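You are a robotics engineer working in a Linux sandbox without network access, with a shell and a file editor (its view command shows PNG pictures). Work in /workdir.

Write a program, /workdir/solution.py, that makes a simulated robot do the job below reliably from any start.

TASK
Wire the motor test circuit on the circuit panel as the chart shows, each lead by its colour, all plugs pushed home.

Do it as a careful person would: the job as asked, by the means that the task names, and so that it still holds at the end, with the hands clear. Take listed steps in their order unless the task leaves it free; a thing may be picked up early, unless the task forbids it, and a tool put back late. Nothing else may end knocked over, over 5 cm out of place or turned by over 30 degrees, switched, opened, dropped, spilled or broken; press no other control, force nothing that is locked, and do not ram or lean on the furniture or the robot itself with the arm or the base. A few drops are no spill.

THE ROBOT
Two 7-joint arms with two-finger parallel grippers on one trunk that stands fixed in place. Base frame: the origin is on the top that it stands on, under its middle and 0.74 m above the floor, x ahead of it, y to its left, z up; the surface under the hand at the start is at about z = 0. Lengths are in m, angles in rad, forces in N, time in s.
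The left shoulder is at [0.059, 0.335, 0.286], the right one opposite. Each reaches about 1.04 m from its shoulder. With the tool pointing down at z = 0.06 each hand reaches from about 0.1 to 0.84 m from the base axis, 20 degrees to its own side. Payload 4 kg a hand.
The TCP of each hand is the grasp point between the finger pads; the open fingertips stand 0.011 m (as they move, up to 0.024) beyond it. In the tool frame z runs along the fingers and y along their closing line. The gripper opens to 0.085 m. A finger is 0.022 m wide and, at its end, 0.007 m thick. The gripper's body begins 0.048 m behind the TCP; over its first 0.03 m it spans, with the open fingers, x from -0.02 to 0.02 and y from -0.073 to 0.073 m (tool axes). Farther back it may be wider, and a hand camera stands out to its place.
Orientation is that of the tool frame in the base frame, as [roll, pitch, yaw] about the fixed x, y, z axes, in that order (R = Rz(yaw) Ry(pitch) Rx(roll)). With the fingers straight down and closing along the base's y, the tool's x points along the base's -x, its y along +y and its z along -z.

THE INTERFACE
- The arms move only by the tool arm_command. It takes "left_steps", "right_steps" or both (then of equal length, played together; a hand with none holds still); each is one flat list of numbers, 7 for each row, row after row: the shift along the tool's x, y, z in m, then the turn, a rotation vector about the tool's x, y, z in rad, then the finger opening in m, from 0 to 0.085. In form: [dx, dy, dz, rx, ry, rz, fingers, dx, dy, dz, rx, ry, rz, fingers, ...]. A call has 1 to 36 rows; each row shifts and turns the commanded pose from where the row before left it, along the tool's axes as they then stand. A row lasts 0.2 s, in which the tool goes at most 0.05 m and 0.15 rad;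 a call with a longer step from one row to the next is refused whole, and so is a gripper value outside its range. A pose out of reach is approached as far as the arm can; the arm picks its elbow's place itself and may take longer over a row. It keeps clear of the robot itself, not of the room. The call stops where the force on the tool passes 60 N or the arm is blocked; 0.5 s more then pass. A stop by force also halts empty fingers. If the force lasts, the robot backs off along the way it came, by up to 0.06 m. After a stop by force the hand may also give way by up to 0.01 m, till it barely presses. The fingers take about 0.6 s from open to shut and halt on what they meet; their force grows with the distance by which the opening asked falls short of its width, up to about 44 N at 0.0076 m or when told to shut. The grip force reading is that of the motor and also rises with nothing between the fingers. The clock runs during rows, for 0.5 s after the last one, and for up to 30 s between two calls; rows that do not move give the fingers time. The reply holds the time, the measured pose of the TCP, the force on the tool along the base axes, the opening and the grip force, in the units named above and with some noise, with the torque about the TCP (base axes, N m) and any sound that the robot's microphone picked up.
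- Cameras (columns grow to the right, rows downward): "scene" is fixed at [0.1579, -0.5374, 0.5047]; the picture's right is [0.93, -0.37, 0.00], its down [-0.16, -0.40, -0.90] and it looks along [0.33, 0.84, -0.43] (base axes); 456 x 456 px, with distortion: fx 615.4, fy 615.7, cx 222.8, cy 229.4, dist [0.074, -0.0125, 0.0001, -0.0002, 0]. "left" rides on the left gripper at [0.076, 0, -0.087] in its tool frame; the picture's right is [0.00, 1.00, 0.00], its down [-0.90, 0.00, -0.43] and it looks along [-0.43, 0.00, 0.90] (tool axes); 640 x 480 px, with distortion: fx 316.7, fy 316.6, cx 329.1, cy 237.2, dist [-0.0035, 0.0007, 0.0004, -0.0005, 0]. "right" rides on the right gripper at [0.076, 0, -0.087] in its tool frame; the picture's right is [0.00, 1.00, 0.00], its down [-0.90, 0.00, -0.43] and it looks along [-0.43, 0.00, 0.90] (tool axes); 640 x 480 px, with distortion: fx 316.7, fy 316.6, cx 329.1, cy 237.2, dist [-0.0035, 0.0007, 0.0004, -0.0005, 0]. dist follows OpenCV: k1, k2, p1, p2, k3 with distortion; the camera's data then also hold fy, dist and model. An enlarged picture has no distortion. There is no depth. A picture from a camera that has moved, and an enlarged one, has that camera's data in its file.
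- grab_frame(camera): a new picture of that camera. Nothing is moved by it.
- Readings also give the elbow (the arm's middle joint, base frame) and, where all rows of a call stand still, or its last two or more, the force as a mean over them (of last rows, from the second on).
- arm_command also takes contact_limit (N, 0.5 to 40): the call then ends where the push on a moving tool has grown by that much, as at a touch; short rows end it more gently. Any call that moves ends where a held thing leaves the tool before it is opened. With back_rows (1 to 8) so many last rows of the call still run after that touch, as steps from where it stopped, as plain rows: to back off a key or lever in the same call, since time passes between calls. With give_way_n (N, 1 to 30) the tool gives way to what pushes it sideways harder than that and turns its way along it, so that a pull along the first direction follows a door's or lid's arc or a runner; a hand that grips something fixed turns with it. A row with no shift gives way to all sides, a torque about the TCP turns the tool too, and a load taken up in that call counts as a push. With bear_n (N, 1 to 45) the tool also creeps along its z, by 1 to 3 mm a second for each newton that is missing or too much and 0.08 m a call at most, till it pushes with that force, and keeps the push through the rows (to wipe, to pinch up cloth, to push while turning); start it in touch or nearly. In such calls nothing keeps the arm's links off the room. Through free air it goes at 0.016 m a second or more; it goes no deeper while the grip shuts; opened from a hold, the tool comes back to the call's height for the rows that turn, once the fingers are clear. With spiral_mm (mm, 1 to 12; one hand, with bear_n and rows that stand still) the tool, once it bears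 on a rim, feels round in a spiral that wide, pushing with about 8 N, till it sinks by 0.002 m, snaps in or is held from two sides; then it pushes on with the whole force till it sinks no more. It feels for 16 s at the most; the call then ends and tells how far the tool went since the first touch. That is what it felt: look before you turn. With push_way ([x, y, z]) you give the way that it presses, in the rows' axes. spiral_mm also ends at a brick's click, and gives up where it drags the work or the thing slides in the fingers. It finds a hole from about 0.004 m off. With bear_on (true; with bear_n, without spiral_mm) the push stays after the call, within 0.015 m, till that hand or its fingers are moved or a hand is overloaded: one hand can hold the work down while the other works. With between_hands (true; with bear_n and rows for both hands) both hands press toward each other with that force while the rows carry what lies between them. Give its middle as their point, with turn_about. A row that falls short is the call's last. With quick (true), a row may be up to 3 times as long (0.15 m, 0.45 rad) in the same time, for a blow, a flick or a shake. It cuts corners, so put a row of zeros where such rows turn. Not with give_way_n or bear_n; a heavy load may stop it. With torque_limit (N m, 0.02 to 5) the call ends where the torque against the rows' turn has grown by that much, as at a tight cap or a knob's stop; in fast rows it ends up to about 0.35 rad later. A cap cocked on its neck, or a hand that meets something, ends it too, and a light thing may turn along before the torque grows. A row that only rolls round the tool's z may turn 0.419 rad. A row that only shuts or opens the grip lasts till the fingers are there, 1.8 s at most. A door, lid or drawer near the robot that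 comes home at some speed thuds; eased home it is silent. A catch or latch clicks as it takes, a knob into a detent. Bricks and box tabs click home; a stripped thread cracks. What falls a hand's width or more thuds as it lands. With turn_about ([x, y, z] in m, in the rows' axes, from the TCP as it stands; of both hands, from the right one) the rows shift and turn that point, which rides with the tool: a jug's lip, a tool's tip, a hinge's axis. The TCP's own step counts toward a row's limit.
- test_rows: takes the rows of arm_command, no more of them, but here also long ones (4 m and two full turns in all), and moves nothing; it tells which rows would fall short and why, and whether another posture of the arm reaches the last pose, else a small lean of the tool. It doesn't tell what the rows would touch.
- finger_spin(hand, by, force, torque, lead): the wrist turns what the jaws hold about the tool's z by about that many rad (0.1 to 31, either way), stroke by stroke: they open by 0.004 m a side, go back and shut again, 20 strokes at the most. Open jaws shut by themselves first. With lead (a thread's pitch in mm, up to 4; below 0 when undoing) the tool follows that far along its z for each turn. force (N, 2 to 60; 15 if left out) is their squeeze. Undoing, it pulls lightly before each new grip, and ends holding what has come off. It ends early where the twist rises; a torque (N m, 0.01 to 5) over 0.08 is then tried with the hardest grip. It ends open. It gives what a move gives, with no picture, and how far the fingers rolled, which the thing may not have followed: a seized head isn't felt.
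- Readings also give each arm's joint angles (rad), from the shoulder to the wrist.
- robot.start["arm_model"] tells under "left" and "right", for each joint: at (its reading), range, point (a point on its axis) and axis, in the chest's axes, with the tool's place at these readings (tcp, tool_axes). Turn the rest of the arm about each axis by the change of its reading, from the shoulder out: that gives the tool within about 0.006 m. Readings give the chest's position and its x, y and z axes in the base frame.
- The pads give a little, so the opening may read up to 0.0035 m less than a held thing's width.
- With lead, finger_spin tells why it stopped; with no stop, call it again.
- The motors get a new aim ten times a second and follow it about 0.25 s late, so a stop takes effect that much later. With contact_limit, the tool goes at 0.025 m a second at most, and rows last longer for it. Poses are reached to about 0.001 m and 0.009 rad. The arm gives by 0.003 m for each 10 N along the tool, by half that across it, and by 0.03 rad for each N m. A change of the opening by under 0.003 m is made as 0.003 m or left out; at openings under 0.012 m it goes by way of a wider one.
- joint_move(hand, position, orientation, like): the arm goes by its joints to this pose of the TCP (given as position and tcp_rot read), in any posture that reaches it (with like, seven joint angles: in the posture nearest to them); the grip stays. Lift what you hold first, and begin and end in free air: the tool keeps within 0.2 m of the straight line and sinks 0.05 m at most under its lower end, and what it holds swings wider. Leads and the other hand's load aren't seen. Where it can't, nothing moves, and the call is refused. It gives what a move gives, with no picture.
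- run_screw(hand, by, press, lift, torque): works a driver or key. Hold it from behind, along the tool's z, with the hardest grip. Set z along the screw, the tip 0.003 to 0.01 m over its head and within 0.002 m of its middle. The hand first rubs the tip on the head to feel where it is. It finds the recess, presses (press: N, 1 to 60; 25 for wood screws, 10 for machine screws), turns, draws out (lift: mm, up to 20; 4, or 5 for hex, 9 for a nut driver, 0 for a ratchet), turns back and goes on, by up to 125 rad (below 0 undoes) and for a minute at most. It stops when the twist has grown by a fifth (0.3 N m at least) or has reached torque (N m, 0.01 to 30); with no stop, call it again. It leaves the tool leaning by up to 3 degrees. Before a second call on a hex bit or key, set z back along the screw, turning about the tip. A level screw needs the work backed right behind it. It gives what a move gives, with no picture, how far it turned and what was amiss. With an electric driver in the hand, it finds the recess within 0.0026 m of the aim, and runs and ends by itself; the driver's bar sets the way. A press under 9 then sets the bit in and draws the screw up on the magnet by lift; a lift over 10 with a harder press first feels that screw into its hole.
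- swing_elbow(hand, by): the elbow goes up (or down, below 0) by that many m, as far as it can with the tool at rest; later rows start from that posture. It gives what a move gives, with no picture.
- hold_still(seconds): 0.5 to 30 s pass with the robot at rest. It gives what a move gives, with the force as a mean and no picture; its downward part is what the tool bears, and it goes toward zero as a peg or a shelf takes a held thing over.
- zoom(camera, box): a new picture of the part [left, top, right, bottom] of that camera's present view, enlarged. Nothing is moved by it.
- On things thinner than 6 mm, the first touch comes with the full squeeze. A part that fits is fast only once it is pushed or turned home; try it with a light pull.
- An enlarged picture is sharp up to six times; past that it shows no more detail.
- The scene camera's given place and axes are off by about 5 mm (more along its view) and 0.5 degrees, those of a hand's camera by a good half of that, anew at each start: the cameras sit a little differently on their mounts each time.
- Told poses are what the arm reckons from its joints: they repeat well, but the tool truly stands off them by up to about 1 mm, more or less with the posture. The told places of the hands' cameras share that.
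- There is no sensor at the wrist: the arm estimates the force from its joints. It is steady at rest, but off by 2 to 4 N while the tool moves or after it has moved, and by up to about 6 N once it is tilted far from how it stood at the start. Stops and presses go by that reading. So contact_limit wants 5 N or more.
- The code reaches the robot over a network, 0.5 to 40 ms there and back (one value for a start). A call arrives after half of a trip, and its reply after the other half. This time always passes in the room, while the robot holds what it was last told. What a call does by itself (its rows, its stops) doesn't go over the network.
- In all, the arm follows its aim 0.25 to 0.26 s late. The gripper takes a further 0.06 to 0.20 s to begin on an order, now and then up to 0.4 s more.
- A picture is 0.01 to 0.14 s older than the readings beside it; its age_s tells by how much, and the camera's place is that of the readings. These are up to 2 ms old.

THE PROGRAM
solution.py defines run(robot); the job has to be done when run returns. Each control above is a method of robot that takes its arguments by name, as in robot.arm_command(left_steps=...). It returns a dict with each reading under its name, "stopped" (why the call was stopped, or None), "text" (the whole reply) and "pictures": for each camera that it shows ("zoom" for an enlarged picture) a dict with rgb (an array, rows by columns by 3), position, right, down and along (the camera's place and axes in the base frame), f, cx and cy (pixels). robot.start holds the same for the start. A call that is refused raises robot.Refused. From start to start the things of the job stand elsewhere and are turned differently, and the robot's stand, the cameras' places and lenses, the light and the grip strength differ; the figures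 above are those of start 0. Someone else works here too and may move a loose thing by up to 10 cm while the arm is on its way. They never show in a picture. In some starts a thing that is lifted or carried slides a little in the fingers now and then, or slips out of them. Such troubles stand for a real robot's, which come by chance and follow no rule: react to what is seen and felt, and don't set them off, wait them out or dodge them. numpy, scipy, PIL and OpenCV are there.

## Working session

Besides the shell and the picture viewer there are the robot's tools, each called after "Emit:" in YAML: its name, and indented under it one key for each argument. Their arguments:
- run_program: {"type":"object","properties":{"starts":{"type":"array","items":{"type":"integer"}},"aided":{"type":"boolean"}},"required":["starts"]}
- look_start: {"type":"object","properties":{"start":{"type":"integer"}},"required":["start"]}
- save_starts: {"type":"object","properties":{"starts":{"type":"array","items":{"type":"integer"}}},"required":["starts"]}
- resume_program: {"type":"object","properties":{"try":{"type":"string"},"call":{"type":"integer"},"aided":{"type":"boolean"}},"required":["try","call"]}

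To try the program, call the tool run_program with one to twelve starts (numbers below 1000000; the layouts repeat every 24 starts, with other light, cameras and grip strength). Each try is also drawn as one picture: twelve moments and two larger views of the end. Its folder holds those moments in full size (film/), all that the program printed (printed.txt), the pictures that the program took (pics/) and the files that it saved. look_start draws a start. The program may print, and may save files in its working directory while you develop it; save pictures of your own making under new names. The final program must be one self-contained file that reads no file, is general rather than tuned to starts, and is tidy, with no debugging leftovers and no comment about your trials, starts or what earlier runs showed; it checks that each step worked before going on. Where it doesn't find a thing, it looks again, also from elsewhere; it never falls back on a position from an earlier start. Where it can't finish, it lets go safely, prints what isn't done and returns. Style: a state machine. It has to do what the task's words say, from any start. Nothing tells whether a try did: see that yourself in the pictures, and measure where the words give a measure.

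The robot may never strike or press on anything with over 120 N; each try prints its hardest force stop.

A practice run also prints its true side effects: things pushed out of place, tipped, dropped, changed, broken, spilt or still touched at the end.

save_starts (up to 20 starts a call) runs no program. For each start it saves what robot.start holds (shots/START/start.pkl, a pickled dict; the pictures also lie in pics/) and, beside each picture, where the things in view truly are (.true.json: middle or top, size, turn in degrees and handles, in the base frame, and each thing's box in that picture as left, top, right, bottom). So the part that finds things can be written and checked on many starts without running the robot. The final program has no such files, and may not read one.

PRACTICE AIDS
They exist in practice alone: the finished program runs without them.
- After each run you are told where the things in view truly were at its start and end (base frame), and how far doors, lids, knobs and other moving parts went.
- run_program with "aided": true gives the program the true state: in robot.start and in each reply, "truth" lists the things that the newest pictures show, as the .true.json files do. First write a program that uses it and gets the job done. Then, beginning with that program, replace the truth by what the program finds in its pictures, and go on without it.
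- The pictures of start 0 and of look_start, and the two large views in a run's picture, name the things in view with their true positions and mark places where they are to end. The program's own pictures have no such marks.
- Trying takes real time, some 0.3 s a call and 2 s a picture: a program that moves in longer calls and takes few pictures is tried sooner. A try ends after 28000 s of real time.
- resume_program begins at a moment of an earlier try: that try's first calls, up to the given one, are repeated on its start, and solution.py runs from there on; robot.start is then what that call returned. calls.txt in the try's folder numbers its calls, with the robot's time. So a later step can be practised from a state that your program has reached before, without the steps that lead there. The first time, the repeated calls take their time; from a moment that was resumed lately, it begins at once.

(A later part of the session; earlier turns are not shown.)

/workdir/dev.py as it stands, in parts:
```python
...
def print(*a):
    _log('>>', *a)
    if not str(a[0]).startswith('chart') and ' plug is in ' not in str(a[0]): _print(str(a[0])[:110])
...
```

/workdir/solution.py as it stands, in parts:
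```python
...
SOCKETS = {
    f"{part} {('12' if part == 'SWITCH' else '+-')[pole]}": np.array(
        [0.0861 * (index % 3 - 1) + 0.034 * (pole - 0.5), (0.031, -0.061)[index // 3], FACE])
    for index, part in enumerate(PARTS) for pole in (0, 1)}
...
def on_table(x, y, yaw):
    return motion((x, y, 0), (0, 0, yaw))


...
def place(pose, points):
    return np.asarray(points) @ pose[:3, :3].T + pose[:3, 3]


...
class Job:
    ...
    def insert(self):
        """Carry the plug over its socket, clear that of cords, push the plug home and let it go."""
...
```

Emit:
run_program:
  starts: [312,313,314,315,316,317,318,319,320,321,322,323]

```text
start 312: the program ran to its end; ended at 705 s after 412 calls; force stops 0; side effects: none; picture: runs/047_start312/film.png
truly, at the start (base frame, m): red patch lead middle [0.373, 0.61, 0.002]; red plug middle [0.269, 0.573, 0.006], turned -62.0 degrees; red plug middle [0.285, 0.543, 0.006], turned -62.0 degrees; yellow patch lead middle [0.402, 0.413, 0.002]; yellow plug middle [0.31, 0.442, 0.006], turned -122.0 degrees; yellow plug middle [0.291, 0.414, 0.006], turned -122.0 degrees; blue patch lead middle [0.555, 0.382, 0.002]; blue plug middle [0.446, 0.398, 0.006], turned -90.0 degrees; blue plug middle [0.446, 0.364, 0.006], turned -90.0 degrees; green patch lead middle [0.561, 0.294, 0.002]; green plug middle [0.458, 0.329, 0.006], turned -103.0 degrees; green plug middle [0.45, 0.296, 0.006], turned -103.0 degrees; circuit panel middle [0.293, 0.138, 0.028], turned -86.0 degrees; wiring chart middle [0.597, 0.049, 0.133], turned -92.0 degrees
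truly, at the end (base frame, m): red patch lead middle [0.331, 0.165, 0.079]; red plug middle [0.325, 0.123, 0.05], turned -89.0 degrees; red plug middle [0.317, 0.243, 0.05], turned -77.0 degrees; yellow patch lead middle [0.265, 0.118, 0.067]; yellow plug middle [0.231, 0.151, 0.05], turned -166.0 degrees; yellow plug middle [0.323, 0.157, 0.05], turned -36.0 degrees; blue patch lead middle [0.233, 0.128, 0.069]; blue plug middle [0.237, 0.065, 0.05], turned 27.0 degrees; blue plug middle [0.233, 0.117, 0.05], turned 38.0 degrees; green patch lead middle [0.297, 0.114, 0.115]; green plug middle [0.239, 0.032, 0.05], turned -101.0 degrees; green plug middle [0.319, 0.209, 0.05], turned -46.0 degrees; circuit panel middle [0.293, 0.138, 0.028], turned -86.0 degrees; wiring chart middle [0.597, 0.049, 0.133], turned -92.0 degrees; teal t-shirt middle [0.332, -0.457, 0.044], its own corners (two of the hem, then the upper outer ends) [[0.324, -0.363, 0.004], [0.352, -0.468, 0.002], [0.204, -0.376, 0.012], [0.392, -0.388, 0.001]], the middle of its top edge [0.3, -0.568, 0.004], 12% lying open
chart: red BATTERY + to SWITCH 2; yellow SWITCH 1 to METER +; green BATTERY - to MOTOR -; blue METER - to MOTOR +
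yellow plug is in SWITCH 1
yellow plug is in METER +
blue plug is in METER -
blue plug is in MOTOR +
red plug is in BATTERY +
red plug is in SWITCH 2
green plug is in BATTERY -
green plug is in MOTOR -
done: all plugs are home

start 313: the program ran to its end; ended at 985 s after 534 calls; force stops 0; side effects: none; picture: runs/047_start313/film.png
truly, at the start (base frame, m): red patch lead middle [0.351, 0.553, 0.002]; red plug middle [0.243, 0.531, 0.006], turned -70.0 degrees; red plug middle [0.254, 0.499, 0.006], turned -70.0 degrees; yellow patch lead middle [0.379, 0.636, 0.002]; yellow plug middle [0.27, 0.618, 0.006], turned -72.0 degrees; yellow plug middle [0.28, 0.586, 0.006], turned -72.0 degrees; blue patch lead middle [0.555, 0.51, 0.002]; blue plug middle [0.445, 0.505, 0.006], turned -79.0 degrees; blue plug middle [0.452, 0.472, 0.006], turned -79.0 degrees; green patch lead middle [0.34, 0.399, 0.002]; green plug middle [0.23, 0.388, 0.006], turned -76.0 degrees; green plug middle [0.238, 0.355, 0.006], turned -76.0 degrees; wiring chart middle [0.555, 0.129, 0.133], turned -88.0 degrees; circuit panel middle [0.258, 0.176, 0.028], turned -87.0 degrees
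truly, at the end (base frame, m): red patch lead middle [0.282, 0.208, 0.063]; red plug middle [0.29, 0.161, 0.05], turned -77.0 degrees; red plug middle [0.283, 0.28, 0.05], turned -77.0 degrees; yellow patch lead middle [0.243, 0.234, 0.072]; yellow plug middle [0.196, 0.189, 0.05], turned 121.0 degrees; yellow plug middle [0.288, 0.195, 0.05], turned -38.0 degrees; blue patch lead middle [0.199, 0.182, 0.065]; blue plug middle [0.198, 0.155, 0.05], turned 93.0 degrees; blue plug middle [0.201, 0.103, 0.05], turned -153.0 degrees; green patch lead middle [0.252, 0.138, 0.075]; green plug middle [0.204, 0.069, 0.05], turned 106.0 degrees; green plug middle [0.285, 0.246, 0.05], turned -70.0 degrees; circuit panel middle [0.258, 0.176, 0.028], turned -86.0 degrees; wiring chart middle [0.555, 0.129, 0.133], turned -88.0 degrees
chart: red BATTERY + to SWITCH 2; yellow SWITCH 1 to METER +; green BATTERY - to MOTOR -; blue METER - to MOTOR +
red plug is in BATTERY +
red plug is in SWITCH 2
blue plug is in METER -
blue plug is in METER -
pick: the left hand does not hold the blue plug
blue plug is in MOTOR +
yellow plug is in SWITCH 1
yellow plug is in METER +
green plug is in BATTERY -
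green plug is in MOTOR -
done: all plugs are home

start 314: the program ran to its end; ended at 778 s after 449 calls; force stops 0; side effects: none; picture: runs/047_start314/film.png
truly, at the start (base frame, m): red patch lead middle [0.414, 0.503, 0.002]; red plug middle [0.312, 0.507, 0.006], turned -78.0 degrees; red plug middle [0.302, 0.472, 0.006], turned -78.0 degrees; yellow patch lead middle [0.509, 0.5, 0.004]; yellow plug middle [0.408, 0.535, 0.006], turned -99.0 degrees; yellow plug middle [0.397, 0.508, 0.006], turned -99.0 degrees; blue patch lead middle [0.401, 0.423, 0.002]; blue plug middle [0.291, 0.425, 0.006], turned -84.0 degrees; blue plug middle [0.294, 0.392, 0.006], turned -84.0 degrees; green patch lead middle [0.527, 0.351, 0.002]; green plug middle [0.426, 0.396, 0.006], turned -105.0 degrees; green plug middle [0.417, 0.363, 0.006], turned -105.0 degrees; circuit panel middle [0.318, 0.178, 0.028], turned -90.0 degrees; wiring chart middle [0.598, 0.074, 0.133], turned -93.0 degrees
truly, at the end (base frame, m): red patch lead middle [0.348, 0.209, 0.066]; red plug middle [0.349, 0.161, 0.05], turned -67.0 degrees; red plug middle [0.348, 0.281, 0.05], turned -80.0 degrees; yellow patch lead middle [0.321, 0.237, 0.079]; yellow plug middle [0.257, 0.195, 0.05], turned 118.0 degrees; yellow plug middle [0.349, 0.195, 0.05], turned -52.0 degrees; blue patch lead middle [0.235, 0.164, 0.068]; blue plug middle [0.257, 0.109, 0.05], turned -84.0 degrees; blue plug middle [0.257, 0.161, 0.05], turned 126.0 degrees; green patch lead middle [0.307, 0.184, 0.089]; green plug middle [0.257, 0.075, 0.05], turned 159.0 degrees; green plug middle [0.348, 0.247, 0.05], turned -63.0 degrees; circuit panel middle [0.318, 0.178, 0.028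], turned -90.0 degrees; wiring chart middle [0.598, 0.074, 0.133], turned -93.0 degrees
chart: red BATTERY + to SWITCH 2; yellow SWITCH 1 to METER +; green BATTERY - to MOTOR -; blue METER - to MOTOR +
blue plug is in METER -
blue plug is in MOTOR +
red plug is in BATTERY +
red plug is in SWITCH 2
yellow plug is in SWITCH 1
yellow plug is in METER +
green plug is in BATTERY -
green plug is in MOTOR -
done: all plugs are home

start 315: the program ran to its end; ended at 683 s after 429 calls; force stops 0; side effects: none; picture: runs/047_start315/film.png
truly, at the start (base frame, m): red patch lead middle [0.449, 0.609, 0.002]; red plug middle [0.342, 0.639, 0.006], turned -97.0 degrees; red plug middle [0.338, 0.606, 0.006], turned -97.0 degrees; yellow patch lead middle [0.377, 0.489, 0.002]; yellow plug middle [0.276, 0.534, 0.006], turned -105.0 degrees; blue patch lead middle [0.409, 0.405, 0.002]; blue plug middle [0.307, 0.441, 0.006], turned -107.0 degrees; blue plug middle [0.297, 0.408, 0.006], turned -107.0 degrees; green patch lead middle [0.546, 0.402, 0.002]; green plug middle [0.443, 0.361, 0.006], turned -60.0 degrees; green plug middle [0.46, 0.332, 0.006], turned -60.0 degrees; circuit panel middle [0.327, 0.144, 0.028], turned -100.0 degrees; wiring chart middle [0.608, 0.099, 0.133], turned -92.0 degrees
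truly, at the end (base frame, m): red patch lead middle [0.414, 0.168, 0.101]; red plug middle [0.353, 0.118, 0.05], turned 97.0 degrees; red plug middle [0.375, 0.236, 0.05], turned -82.0 degrees; yellow patch lead middle [0.348, 0.199, 0.074]; yellow plug middle [0.269, 0.168, 0.05], turned 134.0 degrees; yellow plug middle [0.36, 0.151, 0.05], turned -55.0 degrees; blue patch lead middle [0.279, 0.105, 0.064]; blue plug middle [0.254, 0.083, 0.05], turned 134.0 degrees; blue plug middle [0.263, 0.134, 0.05], turned 33.0 degrees; green patch lead middle [0.333, 0.127, 0.081]; green plug middle [0.248, 0.05, 0.05], turned 134.0 degrees; green plug middle [0.369, 0.202, 0.05], turned -89.0 degrees; circuit panel middle [0.326, 0.14, 0.028], turned -100.0 degrees; teal t-shirt middle [0.332, -0.457, 0.044], its own corners (two of the hem, then the upper outer ends) [[0.324, -0.363, 0.004], [0.352, -0.468, 0.002], [0.204, -0.376, 0.012], [0.392, -0.388, 0.001]], the middle of its top edge [0.3, -0.568, 0.004], 12% lying open; wiring chart middle [0.608, 0.099, 0.133], turned -92.0 degrees
chart: red BATTERY + to SWITCH 2; yellow SWITCH 1 to METER +; green BATTERY - to MOTOR -; blue METER - to MOTOR +
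blue plug is in METER -
blue plug is in MOTOR +
yellow plug is in SWITCH 1
yellow plug is in METER +
red plug is in BATTERY +
red plug is in SWITCH 2
green plug is in BATTERY -
green plug is in MOTOR -
done: all plugs are home

start 316: the program ran to its end; ended at 1019 s after 522 calls; force stops 0; side effects: none; picture: runs/047_start316/film.png
truly, at the start (base frame, m): red patch lead middle [0.414, 0.403, 0.002]; red plug middle [0.31, 0.363, 0.006], turned -57.0 degrees; red plug middle [0.328, 0.334, 0.006], turned -57.0 degrees; yellow patch lead middle [0.528, 0.278, 0.002]; yellow plug middle [0.418, 0.267, 0.006], turned -75.0 degrees; yellow plug middle [0.427, 0.234, 0.006], turned -75.0 degrees; blue patch lead middle [0.362, 0.137, 0.002]; blue plug middle [0.256, 0.148, 0.006], turned -96.0 degrees; blue plug middle [0.252, 0.114, 0.006], turned -96.0 degrees; green patch lead middle [0.537, 0.064, 0.002]; green plug middle [0.445, 0.127, 0.006], turned -116.0 degrees; green plug middle [0.431, 0.096, 0.006], turned -116.0 degrees; circuit panel middle [0.274, -0.094, 0.028], turned -101.0 degrees; wiring chart middle [0.542, -0.226, 0.133], turned -94.0 degrees
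truly, at the end (base frame, m): red patch lead middle [0.272, -0.063, 0.074]; red plug middle [0.302, -0.116, 0.05], turned -116.0 degrees; red plug middle [0.324, 0.002, 0.05], turned 54.0 degrees; yellow patch lead middle [0.23, -0.036, 0.069]; yellow plug middle [0.308, -0.083, 0.05], turned -2.0 degrees; yellow plug middle [0.218, -0.065, 0.05], turned 102.0 degrees; blue patch lead middle [0.244, -0.136, 0.069]; blue plug middle [0.202, -0.15, 0.05], turned -174.0 degrees; blue plug middle [0.211, -0.099, 0.05], turned 126.0 degrees; green patch lead middle [0.283, -0.132, 0.112]; green plug middle [0.195, -0.183, 0.05], turned 92.0 degrees; green plug middle [0.318, -0.032, 0.05], turned -91.0 degrees; circuit panel middle [0.274, -0.094, 0.028], turned -101.0 degrees; teal t-shirt middle [0.282, -0.707, 0.044], its own corners (two of the hem, then the upper outer ends) [[0.274, -0.613, 0.004], [0.301, -0.717, 0.002], [0.153, -0.626, 0.012], [0.342, -0.638, 0.001]], the middle of its top edge [0.25, -0.818, 0.004], 12% lying open; wiring chart middle [0.542, -0.226, 0.133], turned -94.0 degrees; calculator middle [0.57, -0.63, 0.01], turned -82.0 degrees
chart: red BATTERY + to SWITCH 2; yellow SWITCH 1 to METER +; green BATTERY - to MOTOR -; blue METER - to MOTOR +
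blue plug is in METER -
insert: the blue plug did not go into MOTOR +
blue plug is in MOTOR +
yellow plug is in SWITCH 1
yellow plug is in METER +
red plug is in BATTERY +
red plug is in SWITCH 2
green plug is in BATTERY -
green plug is in MOTOR -
done: all plugs are home

start 317: the program ran to its end; ended at 850 s after 473 calls; force stops 0; side effects: none; picture: runs/047_start317/film.png
truly, at the start (base frame, m): red patch lead middle [0.347, 0.249, 0.002]; red plug middle [0.262, 0.319, 0.006], turned -118.0 degrees; red plug middle [0.244, 0.291, 0.006], turned -121.0 degrees; yellow patch lead middle [0.321, 0.143, 0.002]; yellow plug middle [0.211, 0.157, 0.006], turned -88.0 degrees; yellow plug middle [0.212, 0.123, 0.006], turned -88.0 degrees; blue patch lead middle [0.381, 0.28, 0.004]; blue plug middle [0.282, 0.234, 0.006], turned -58.0 degrees; blue plug middle [0.301, 0.202, 0.006], turned -53.0 degrees; green patch lead middle [0.56, 0.102, 0.002]; green plug middle [0.449, 0.106, 0.006], turned -84.0 degrees; green plug middle [0.453, 0.072, 0.006], turned -84.0 degrees; circuit panel middle [0.25, -0.1, 0.028], turned -116.0 degrees; wiring chart middle [0.541, -0.267, 0.133], turned -92.0 degrees
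truly, at the end (base frame, m): red patch lead middle [0.346, -0.098, 0.092]; red plug middle [0.27, -0.128, 0.05], turned 177.0 degrees; red plug middle [0.322, -0.02, 0.05], turned -102.0 degrees; yellow patch lead middle [0.223, -0.026, 0.076]; yellow plug middle [0.202, -0.058, 0.05], turned -85.0 degrees; yellow plug middle [0.285, -0.097, 0.05], turned 133.0 degrees; blue patch lead middle [0.199, -0.119, 0.064]; blue plug middle [0.165, -0.135, 0.05], turned 96.0 degrees; blue plug middle [0.187, -0.088, 0.05], turned 46.0 degrees; green patch lead middle [0.221, -0.09, 0.097]; green plug middle [0.15, -0.166, 0.05], turned -169.0 degrees; green plug middle [0.308, -0.051, 0.05], turned 43.0 degrees; circuit panel middle [0.25, -0.099, 0.028], turned -116.0 degrees; teal t-shirt middle [0.283, -0.707, 0.044], its own corners (two of the hem, then the upper outer ends) [[0.274, -0.613, 0.004], [0.302, -0.717, 0.002], [0.154, -0.626, 0.012], [0.342, -0.638, 0.001]], the middle of its top edge [0.25, -0.817, 0.004], 12% lying open; wiring chart middle [0.541, -0.267, 0.133], turned -92.0 degrees
chart: red BATTERY + to SWITCH 2; yellow SWITCH 1 to METER +; green BATTERY - to MOTOR -; blue METER - to MOTOR +
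yellow plug is in SWITCH 1
shove: the fingers did not shut on the yellow plug alone
yellow plug is in METER +
blue plug is in METER -
blue plug is in MOTOR +
red plug is in BATTERY +
red plug is in SWITCH 2
green plug is in BATTERY -
green plug is in MOTOR -
done: all plugs are home

start 318: the program ran to its end; ended at 783 s after 424 calls; force stops 0; side effects: none; picture: runs/047_start318/film.png
truly, at the start (base frame, m): red patch lead middle [0.323, 0.594, 0.002]; red plug middle [0.212, 0.592, 0.006], turned -80.0 degrees; red plug middle [0.218, 0.558, 0.006], turned -80.0 degrees; yellow patch lead middle [0.509, 0.604, 0.002]; yellow plug middle [0.401, 0.578, 0.006], turned -67.0 degrees; yellow plug middle [0.414, 0.547, 0.006], turned -68.0 degrees; blue patch lead middle [0.327, 0.447, 0.002]; blue plug middle [0.232, 0.504, 0.006], turned -113.0 degrees; blue plug middle [0.219, 0.473, 0.006], turned -113.0 degrees; green patch lead middle [0.532, 0.362, 0.002]; green plug middle [0.429, 0.402, 0.006], turned -103.0 degrees; green plug middle [0.421, 0.369, 0.006], turned -103.0 degrees; wiring chart middle [0.544, 0.105, 0.133], turned -91.0 degrees; circuit panel middle [0.267, 0.162, 0.028], turned -115.0 degrees
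truly, at the end (base frame, m): red patch lead middle [0.362, 0.165, 0.075]; red plug middle [0.288, 0.134, 0.05], turned -161.0 degrees; red plug middle [0.34, 0.242, 0.05], turned -159.0 degrees; yellow patch lead middle [0.317, 0.186, 0.095]; yellow plug middle [0.22, 0.204, 0.05], turned -42.0 degrees; yellow plug middle [0.303, 0.164, 0.05], turned -72.0 degrees; blue patch lead middle [0.212, 0.092, 0.066]; blue plug middle [0.183, 0.126, 0.05], turned 47.0 degrees; blue plug middle [0.205, 0.173, 0.05], turned 80.0 degrees; green patch lead middle [0.279, 0.173, 0.096]; green plug middle [0.168, 0.096, 0.05], turned 169.0 degrees; green plug middle [0.325, 0.211, 0.05], turned -40.0 degrees; circuit panel middle [0.268, 0.162, 0.028], turned -116.0 degrees; wiring chart middle [0.544, 0.105, 0.133], turned -91.0 degrees; teal t-shirt middle [0.283, -0.407, 0.044], its own corners (two of the hem, then the upper outer ends) [[0.274, -0.313, 0.004], [0.302, -0.417, 0.002], [0.154, -0.326, 0.012], [0.342, -0.338, 0.001]], the middle of its top edge [0.25, -0.517, 0.004], 12% lying open
chart: red BATTERY + to SWITCH 2; yellow SWITCH 1 to METER +; green BATTERY - to MOTOR -; blue METER - to MOTOR +
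blue plug is in METER -
blue plug is in MOTOR +
red plug is in BATTERY +
red plug is in SWITCH 2
yellow plug is in SWITCH 1
yellow plug is in METER +
green plug is in BATTERY -
green plug is in MOTOR -
done: all plugs are home

start 319: the program ran to its end; ended at 670 s after 396 calls; force stops 0; side effects: none; picture: runs/047_start319/film.png
truly, at the start (base frame, m): red patch lead middle [0.362, 0.492, 0.005]; red plug middle [0.252, 0.489, 0.006], turned -79.0 degrees; red plug middle [0.259, 0.456, 0.006], turned -79.0 degrees; yellow patch lead middle [0.5, 0.539, 0.002]; yellow plug middle [0.391, 0.523, 0.006], turned -72.0 degrees; yellow plug middle [0.401, 0.49, 0.006], turned -72.0 degrees; blue patch lead middle [0.609, 0.419, 0.002]; blue plug middle [0.501, 0.442, 0.006], turned -93.0 degrees; blue plug middle [0.499, 0.408, 0.006], turned -93.0 degrees; green patch lead middle [0.36, 0.382, 0.002]; green plug middle [0.249, 0.389, 0.006], turned -85.0 degrees; green plug middle [0.252, 0.355, 0.006], turned -85.0 degrees; wiring chart middle [0.59, 0.02, 0.133], turned -83.0 degrees; circuit panel middle [0.311, 0.161, 0.028], turned -78.0 degrees
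truly, at the end (base frame, m): red patch lead middle [0.349, 0.191, 0.075]; red plug middle [0.345, 0.151, 0.05], turned -48.0 degrees; red plug middle [0.32, 0.268, 0.05], turned -46.0 degrees; yellow patch lead middle [0.302, 0.221, 0.08]; yellow plug middle [0.248, 0.165, 0.05], turned 132.0 degrees; yellow plug middle [0.338, 0.184, 0.05], turned -25.0 degrees; blue patch lead middle [0.217, 0.083, 0.054]; blue plug middle [0.266, 0.081, 0.05], turned 81.0 degrees; blue plug middle [0.255, 0.132, 0.05], turned 61.0 degrees; green patch lead middle [0.304, 0.148, 0.087]; green plug middle [0.273, 0.048, 0.05], turned -49.0 degrees; green plug middle [0.327, 0.235, 0.05], turned -73.0 degrees; circuit panel middle [0.311, 0.161, 0.028], turned -78.0 degrees; teal t-shirt middle [0.332, -0.457, 0.044], its own corners (two of the hem, then the upper outer ends) [[0.324, -0.363, 0.004], [0.352, -0.468, 0.002], [0.204, -0.376, 0.012], [0.392, -0.388, 0.001]], the middle of its top edge [0.3, -0.568, 0.004], 12% lying open; wiring chart middle [0.59, 0.02, 0.133], turned -83.0 degrees
chart: red BATTERY + to SWITCH 2; yellow SWITCH 1 to METER +; green BATTERY - to MOTOR -; blue METER - to MOTOR +
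red plug is in BATTERY +
red plug is in SWITCH 2
blue plug is in METER -
blue plug is in MOTOR +
yellow plug is in SWITCH 1
yellow plug is in METER +
green plug is in BATTERY -
green plug is in MOTOR -
done: all plugs are home

start 320: the program ran to its end; ended at 644 s after 379 calls; force stops 0; side effects: none; picture: runs/047_start320/film.png
truly, at the start (base frame, m): red patch lead middle [0.514, 0.585, 0.002]; red plug middle [0.412, 0.626, 0.006], turned -103.0 degrees; red plug middle [0.404, 0.593, 0.006], turned -103.0 degrees; yellow patch lead middle [0.439, 0.468, 0.004]; yellow plug middle [0.356, 0.544, 0.006], turned -124.0 degrees; yellow plug middle [0.341, 0.515, 0.006], turned -126.0 degrees; blue patch lead middle [0.448, 0.509, 0.003]; blue plug middle [0.353, 0.458, 0.006], turned -50.0 degrees; blue plug middle [0.369, 0.429, 0.006], turned -53.0 degrees; green patch lead middle [0.365, 0.343, 0.002]; green plug middle [0.273, 0.406, 0.006], turned -116.0 degrees; green plug middle [0.258, 0.375, 0.006], turned -116.0 degrees; wiring chart middle [0.607, 0.049, 0.133], turned -91.0 degrees; circuit panel middle [0.298, 0.164, 0.028], turned -100.0 degrees
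truly, at the end (base frame, m): red patch lead middle [0.384, 0.194, 0.109]; red plug middle [0.326, 0.142, 0.05], turned 104.0 degrees; red plug middle [0.346, 0.261, 0.05], turned -83.0 degrees; yellow patch lead middle [0.311, 0.242, 0.076]; yellow plug middle [0.241, 0.191, 0.05], turned -57.0 degrees; yellow plug middle [0.331, 0.176, 0.05], turned -51.0 degrees; blue patch lead middle [0.171, 0.144, 0.091]; blue plug middle [0.226, 0.107, 0.05], turned -41.0 degrees; blue plug middle [0.235, 0.158, 0.05], turned 38.0 degrees; green patch lead middle [0.258, 0.17, 0.112]; green plug middle [0.22, 0.073, 0.05], turned -155.0 degrees; green plug middle [0.34, 0.227, 0.05], turned -43.0 degrees; circuit panel middle [0.298, 0.164, 0.028], turned -100.0 degrees; teal t-shirt middle [0.332, -0.457, 0.044], its own corners (two of the hem, then the upper outer ends) [[0.324, -0.363, 0.004], [0.352, -0.468, 0.002], [0.204, -0.376, 0.012], [0.392, -0.388, 0.001]], the middle of its top edge [0.3, -0.568, 0.004], 12% lying open; calculator middle [0.62, -0.38, 0.01], turned -82.0 degrees; wiring chart middle [0.607, 0.049, 0.133], turned -91.0 degrees
chart: red BATTERY + to SWITCH 2; yellow SWITCH 1 to METER +; green BATTERY - to MOTOR -; blue METER - to MOTOR +
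blue plug is in METER -
blue plug is in MOTOR +
yellow plug is in SWITCH 1
yellow plug is in METER +
red plug is in BATTERY +
red plug is in SWITCH 2
green plug is in BATTERY -
green plug is in MOTOR -
done: all plugs are home

start 321: the program ran to its end; ended at 780 s after 495 calls; force stops 0; side effects: none; picture: runs/047_start321/film.png
truly, at the start (base frame, m): red patch lead middle [0.387, 0.564, 0.007]; red plug middle [0.304, 0.635, 0.006], turned -121.0 degrees; red plug middle [0.286, 0.606, 0.006], turned -121.0 degrees; yellow patch lead middle [0.516, 0.645, 0.002]; yellow plug middle [0.408, 0.625, 0.006], turned -71.0 degrees; yellow plug middle [0.419, 0.593, 0.006], turned -71.0 degrees; blue patch lead middle [0.55, 0.529, 0.002]; blue plug middle [0.441, 0.545, 0.006], turned -90.0 degrees; blue plug middle [0.441, 0.511, 0.006], turned -90.0 degrees; green patch lead middle [0.388, 0.446, 0.002]; green plug middle [0.288, 0.492, 0.006], turned -106.0 degrees; green plug middle [0.278, 0.46, 0.006], turned -106.0 degrees; wiring chart middle [0.595, 0.142, 0.133], turned -86.0 degrees; circuit panel middle [0.287, 0.231, 0.028], turned -79.0 degrees; teal t-shirt middle [0.333, -0.357, 0.044], its own corners (two of the hem, then the upper outer ends) [[0.324, -0.263, 0.004], [0.352, -0.367, 0.002], [0.204, -0.276, 0.012], [0.392, -0.288, 0.001]], the middle of its top edge [0.3, -0.467, 0.004], 12% lying open
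truly, at the end (base frame, m): red patch lead middle [0.317, 0.256, 0.061]; red plug middle [0.32, 0.219, 0.05], turned -36.0 degrees; red plug middle [0.294, 0.336, 0.05], turned -54.0 degrees; yellow patch lead middle [0.264, 0.303, 0.068]; yellow plug middle [0.222, 0.233, 0.05], turned -81.0 degrees; yellow plug middle [0.312, 0.252, 0.05], turned -30.0 degrees; blue patch lead middle [0.239, 0.185, 0.087]; blue plug middle [0.241, 0.149, 0.05], turned -17.0 degrees; blue plug middle [0.23, 0.2, 0.05], turned 63.0 degrees; green patch lead middle [0.28, 0.181, 0.072]; green plug middle [0.248, 0.115, 0.05], turned 11.0 degrees; green plug middle [0.301, 0.303, 0.05], turned -27.0 degrees; circuit panel middle [0.286, 0.229, 0.028], turned -78.0 degrees; wiring chart middle [0.595, 0.142, 0.133], turned -86.0 degrees
chart: red BATTERY + to SWITCH 2; yellow SWITCH 1 to METER +; green BATTERY - to MOTOR -; blue METER - to MOTOR +
red plug is in BATTERY +
red plug is in SWITCH 2
blue plug is in METER -
blue plug is in MOTOR +
yellow plug is in SWITCH 1
yellow plug is in METER +
green plug is in BATTERY -
green plug is in MOTOR -
done: all plugs are home

start 322: the program ran to its end; ended at 950 s after 474 calls; force stops 0; side effects: none; picture: runs/047_start322/film.png
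truly, at the start (base frame, m): red patch lead middle [0.308, 0.304, 0.002]; red plug middle [0.207, 0.26, 0.006], turned -58.0 degrees; red plug middle [0.225, 0.231, 0.006], turned -58.0 degrees; yellow patch lead middle [0.532, 0.288, 0.002]; yellow plug middle [0.425, 0.258, 0.006], turned -66.0 degrees; yellow plug middle [0.44, 0.227, 0.006], turned -66.0 degrees; blue patch lead middle [0.399, 0.187, 0.002]; blue plug middle [0.307, 0.248, 0.006], turned -114.0 degrees; blue plug middle [0.293, 0.217, 0.006], turned -115.0 degrees; green patch lead middle [0.492, 0.083, 0.002]; green plug middle [0.396, 0.138, 0.006], turned -111.0 degrees; green plug middle [0.384, 0.106, 0.006], turned -111.0 degrees; circuit panel middle [0.238, -0.117, 0.028], turned -91.0 degrees; wiring chart middle [0.55, -0.173, 0.133], turned -90.0 degrees
truly, at the end (base frame, m): red patch lead middle [0.259, -0.094, 0.066]; red plug middle [0.27, -0.014, 0.05], turned -82.0 degrees; red plug middle [0.269, -0.134, 0.05], turned 135.0 degrees; yellow patch lead middle [0.232, -0.059, 0.076]; yellow plug middle [0.177, -0.099, 0.05], turned 44.0 degrees; yellow plug middle [0.269, -0.1, 0.05], turned -45.0 degrees; blue patch lead middle [0.192, -0.151, 0.062]; blue plug middle [0.176, -0.185, 0.05], turned 114.0 degrees; blue plug middle [0.177, -0.133, 0.05], turned 78.0 degrees; green patch lead middle [0.216, -0.119, 0.083]; green plug middle [0.176, -0.219, 0.05], turned -83.0 degrees; green plug middle [0.269, -0.048, 0.05], turned -72.0 degrees; circuit panel middle [0.238, -0.117, 0.028], turned -91.0 degrees; wiring chart middle [0.55, -0.173, 0.133], turned -90.0 degrees; teal t-shirt middle [0.283, -0.707, 0.044], its own corners (two of the hem, then the upper outer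 ends) [[0.274, -0.613, 0.004], [0.302, -0.717, 0.002], [0.154, -0.626, 0.012], [0.342, -0.638, 0.001]], the middle of its top edge [0.25, -0.817, 0.004], 12% lying open
chart: red BATTERY + to SWITCH 2; yellow SWITCH 1 to METER +; green BATTERY - to MOTOR -; blue METER - to MOTOR +
red plug is in BATTERY +
red plug is in SWITCH 2
blue plug is in METER -
blue plug is in MOTOR +
yellow plug is in SWITCH 1
yellow plug is in METER +
green plug is in BATTERY -
green plug is in MOTOR -
done: all plugs are home

start 323: the program ran to its end; ended at 1303 s after 676 calls; force stops 0; side effects: none; picture: runs/047_start323/film.png
truly, at the start (base frame, m): red patch lead middle [0.346, 0.35, 0.002]; red plug middle [0.237, 0.331, 0.006], turned -72.0 degrees; red plug middle [0.247, 0.299, 0.006], turned -72.0 degrees; yellow patch lead middle [0.467, 0.297, 0.002]; yellow plug middle [0.358, 0.276, 0.006], turned -70.0 degrees; yellow plug middle [0.369, 0.244, 0.006], turned -70.0 degrees; blue patch lead middle [0.357, 0.207, 0.002]; blue plug middle [0.248, 0.195, 0.006], turned -75.0 degrees; blue plug middle [0.256, 0.162, 0.006], turned -75.0 degrees; green patch lead middle [0.438, 0.13, 0.002]; green plug middle [0.328, 0.141, 0.006], turned -87.0 degrees; green plug middle [0.33, 0.107, 0.006], turned -87.0 degrees; wiring chart middle [0.542, -0.206, 0.133], turned -91.0 degrees; circuit panel middle [0.225, -0.079, 0.028], turned -103.0 degrees
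truly, at the end (base frame, m): red patch lead middle [0.24, -0.057, 0.068]; red plug middle [0.253, -0.103, 0.05], turned 148.0 degrees; red plug middle [0.278, 0.015, 0.05], turned -95.0 degrees; yellow patch lead middle [0.253, -0.025, 0.079]; yellow plug middle [0.17, -0.049, 0.05], turned 108.0 degrees; yellow plug middle [0.26, -0.069, 0.05], turned -87.0 degrees; blue patch lead middle [0.142, -0.061, 0.076]; blue plug middle [0.163, -0.082, 0.05], turned -113.0 degrees; blue plug middle [0.151, -0.133, 0.05], turned -17.0 degrees; green patch lead middle [0.208, -0.104, 0.067]; green plug middle [0.144, -0.166, 0.05], turned -10.0 degrees; green plug middle [0.271, -0.018, 0.05], turned -81.0 degrees; circuit panel middle [0.226, -0.079, 0.028], turned -103.0 degrees; teal t-shirt middle [0.282, -0.707, 0.044], its own corners (two of the hem, then the upper outer ends) [[0.274, -0.613, 0.004], [0.301, -0.717, 0.002], [0.153, -0.626, 0.012], [0.342, -0.638, 0.001]], the middle of its top edge [0.25, -0.818, 0.004], 12% lying open; wiring chart middle [0.542, -0.206, 0.133], turned -91.0 degrees
chart: red BATTERY + to SWITCH 2; yellow SWITCH 1 to METER +; green BATTERY - to MOTOR -; blue METER - to MOTOR +
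blue plug is in METER -
yellow plug is in SWITCH 1
yellow plug is in METER +
blue plug is in METER -
blue plug is in MOTOR +
red plug is in BATTERY +
red plug is in SWITCH 2
insert: the red plug did not go into SWITCH 2
hand_over: the hands cannot meet
red plug is in SWITCH 2
green plug is in BATTERY -
green plug is in MOTOR -
done: all plugs are home
```

```bash
cd /workdir; ls runs/047_start323 runs/047_start323/film | head -40; grep -rl "truly, at the end" runs/047_start323 | head; cat runs/047_start323/calls.txt | tail -3 | cut -c1-200
```

```text
runs/047_start323:
calls.txt
film
film.png
pics
printed.txt
solution.py

runs/047_start323/film:
00_0s.png
01_46s.png
02_96s.png
03_153s.png
04_224s.png
05_330s.png
06_417s.png
07_575s.png
08_797s.png
09_984s.png
10_1157s.png
11_1303s.png
674 1300.8 s zoom
675 1301.8 s arm_command
676 1302.7 s arm_command
```

View /workdir/runs/047_start323/film.png

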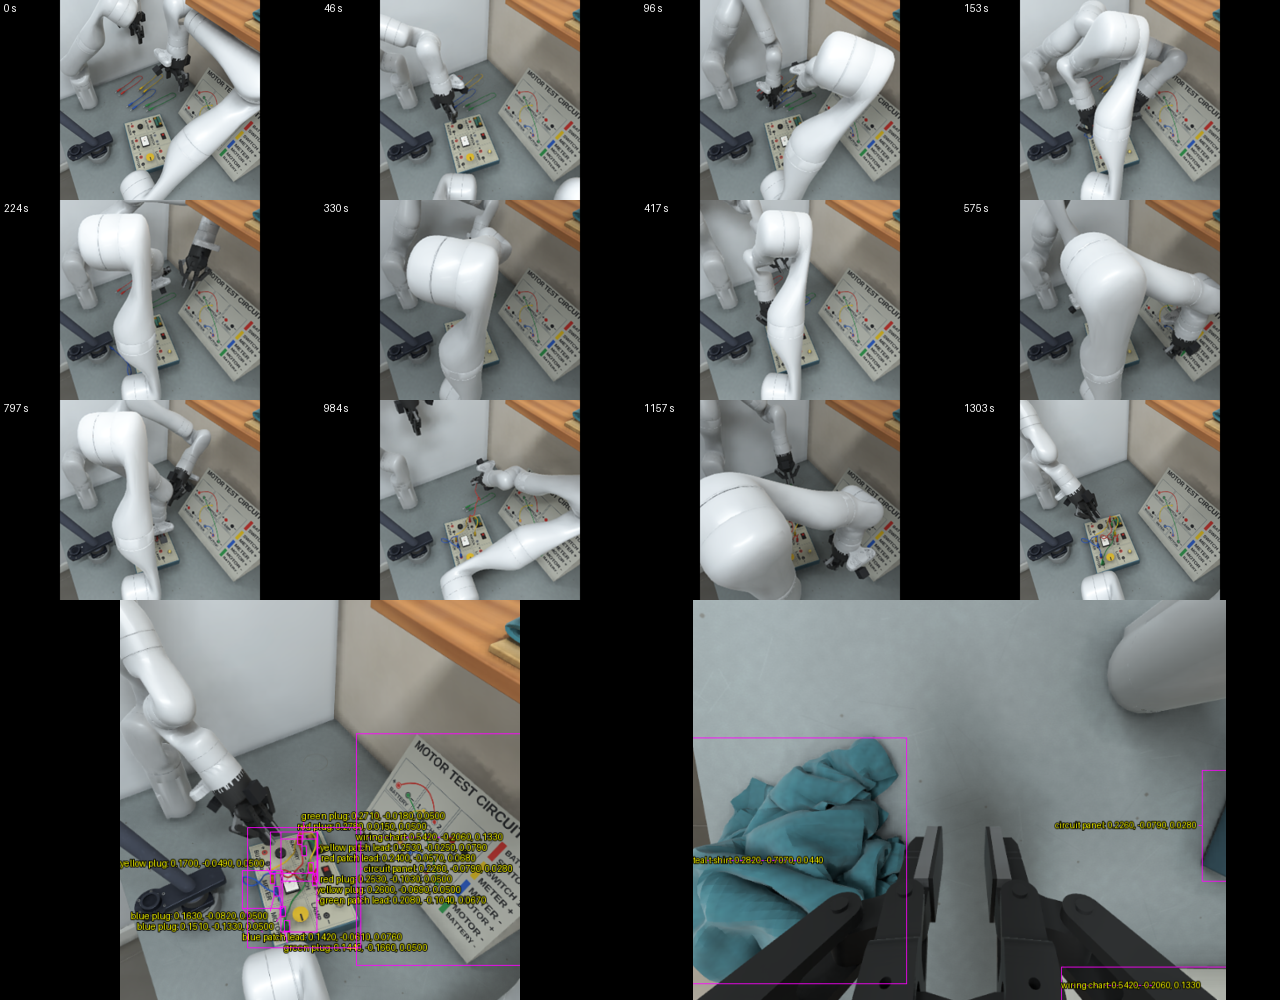

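```bash
cd /workdir; cat > tmp/check_end.py <<'P'
import sys, numpy as np
sys.path.insert(0,'/workdir'); import solution as S
W=[('red',('BATTERY +','SWITCH 2')),('yellow',('SWITCH 1','METER +')),('blue',('METER -','MOTOR +')),('green',('BATTERY -','MOTOR -'))]
for line in sys.stdin:
    v=[float(x) for x in line.split()]
    pose=S.on_table(v[1]/1e3,v[2]/1e3,np.radians(v[3])); P=np.reshape(v[4:],(4,2,2))/1e3; worst=0
    for (c,names),p in zip(W,P):
        s=np.array([S.place(pose,S.SOCKETS[n])[:2] for n in names])
        worst=max(worst,min(np.linalg.norm(p-s,axis=1).max(),np.linalg.norm(p[::-1]-s,axis=1).max()))
    print(int(v[0]),'worst plug-to-socket distance %.1f mm'%(worst*1e3))
P
python tmp/check_end.py <<'E'
312 293 138 -86 325 123 317 243 231 151 323 157 237 65 233 117 239 32 319 209
313 258 176 -86 290 161 283 280 196 189 288 195 198 155 201 103 204 69 285 246
314 318 178 -90 349 161 348 281 257 195 349 195 257 109 257 161 257 75 348 247
315 326 140 -100 353 118 375 236 269 168 360 151 254 83 263 134 248 50 369 202
316 274 -94 -101 302 -116 324 2 308 -83 218 -65 202 -150 211 -99 195 -183 318 -32
317 250 -99 -116 270 -128 322 -20 202 -58 285 -97 165 -135 187 -88 150 -166 308 -51
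318 268 162 -116 288 134 340 242 220 204 303 164 183 126 205 173 168 96 325 211
319 311 161 -78 345 151 320 268 248 165 338 184 266 81 255 132 273 48 327 235
320 298 164 -100 326 142 346 261 241 191 331 176 226 107 235 158 220 73 340 227
321 286 229 -78 320 219 294 336 222 233 312 252 241 149 230 200 248 115 301 303
322 238 -117 -91 270 -14 269 -134 177 -99 269 -100 176 -185 177 -133 176 -219 269 -48
323 226 -79 -103 253 -103 278 15 170 -49 260 -69 163 -82 151 -133 144 -166 271 -18
E
rm -rf __pycache__; md5sum solution.py
```

```text
312 worst plug-to-socket distance 1.2 mm
313 worst plug-to-socket distance 1.6 mm
314 worst plug-to-socket distance 1.0 mm
315 worst plug-to-socket distance 0.9 mm
316 worst plug-to-socket distance 1.1 mm
317 worst plug-to-socket distance 1.2 mm
318 worst plug-to-socket distance 1.4 mm
319 worst plug-to-socket distance 0.6 mm
320 worst plug-to-socket distance 1.0 mm
321 worst plug-to-socket distance 1.0 mm
322 worst plug-to-socket distance 1.3 mm
323 worst plug-to-socket distance 1.5 mm
81677ac3a430680eb4ade57a5de23781  solution.py
```

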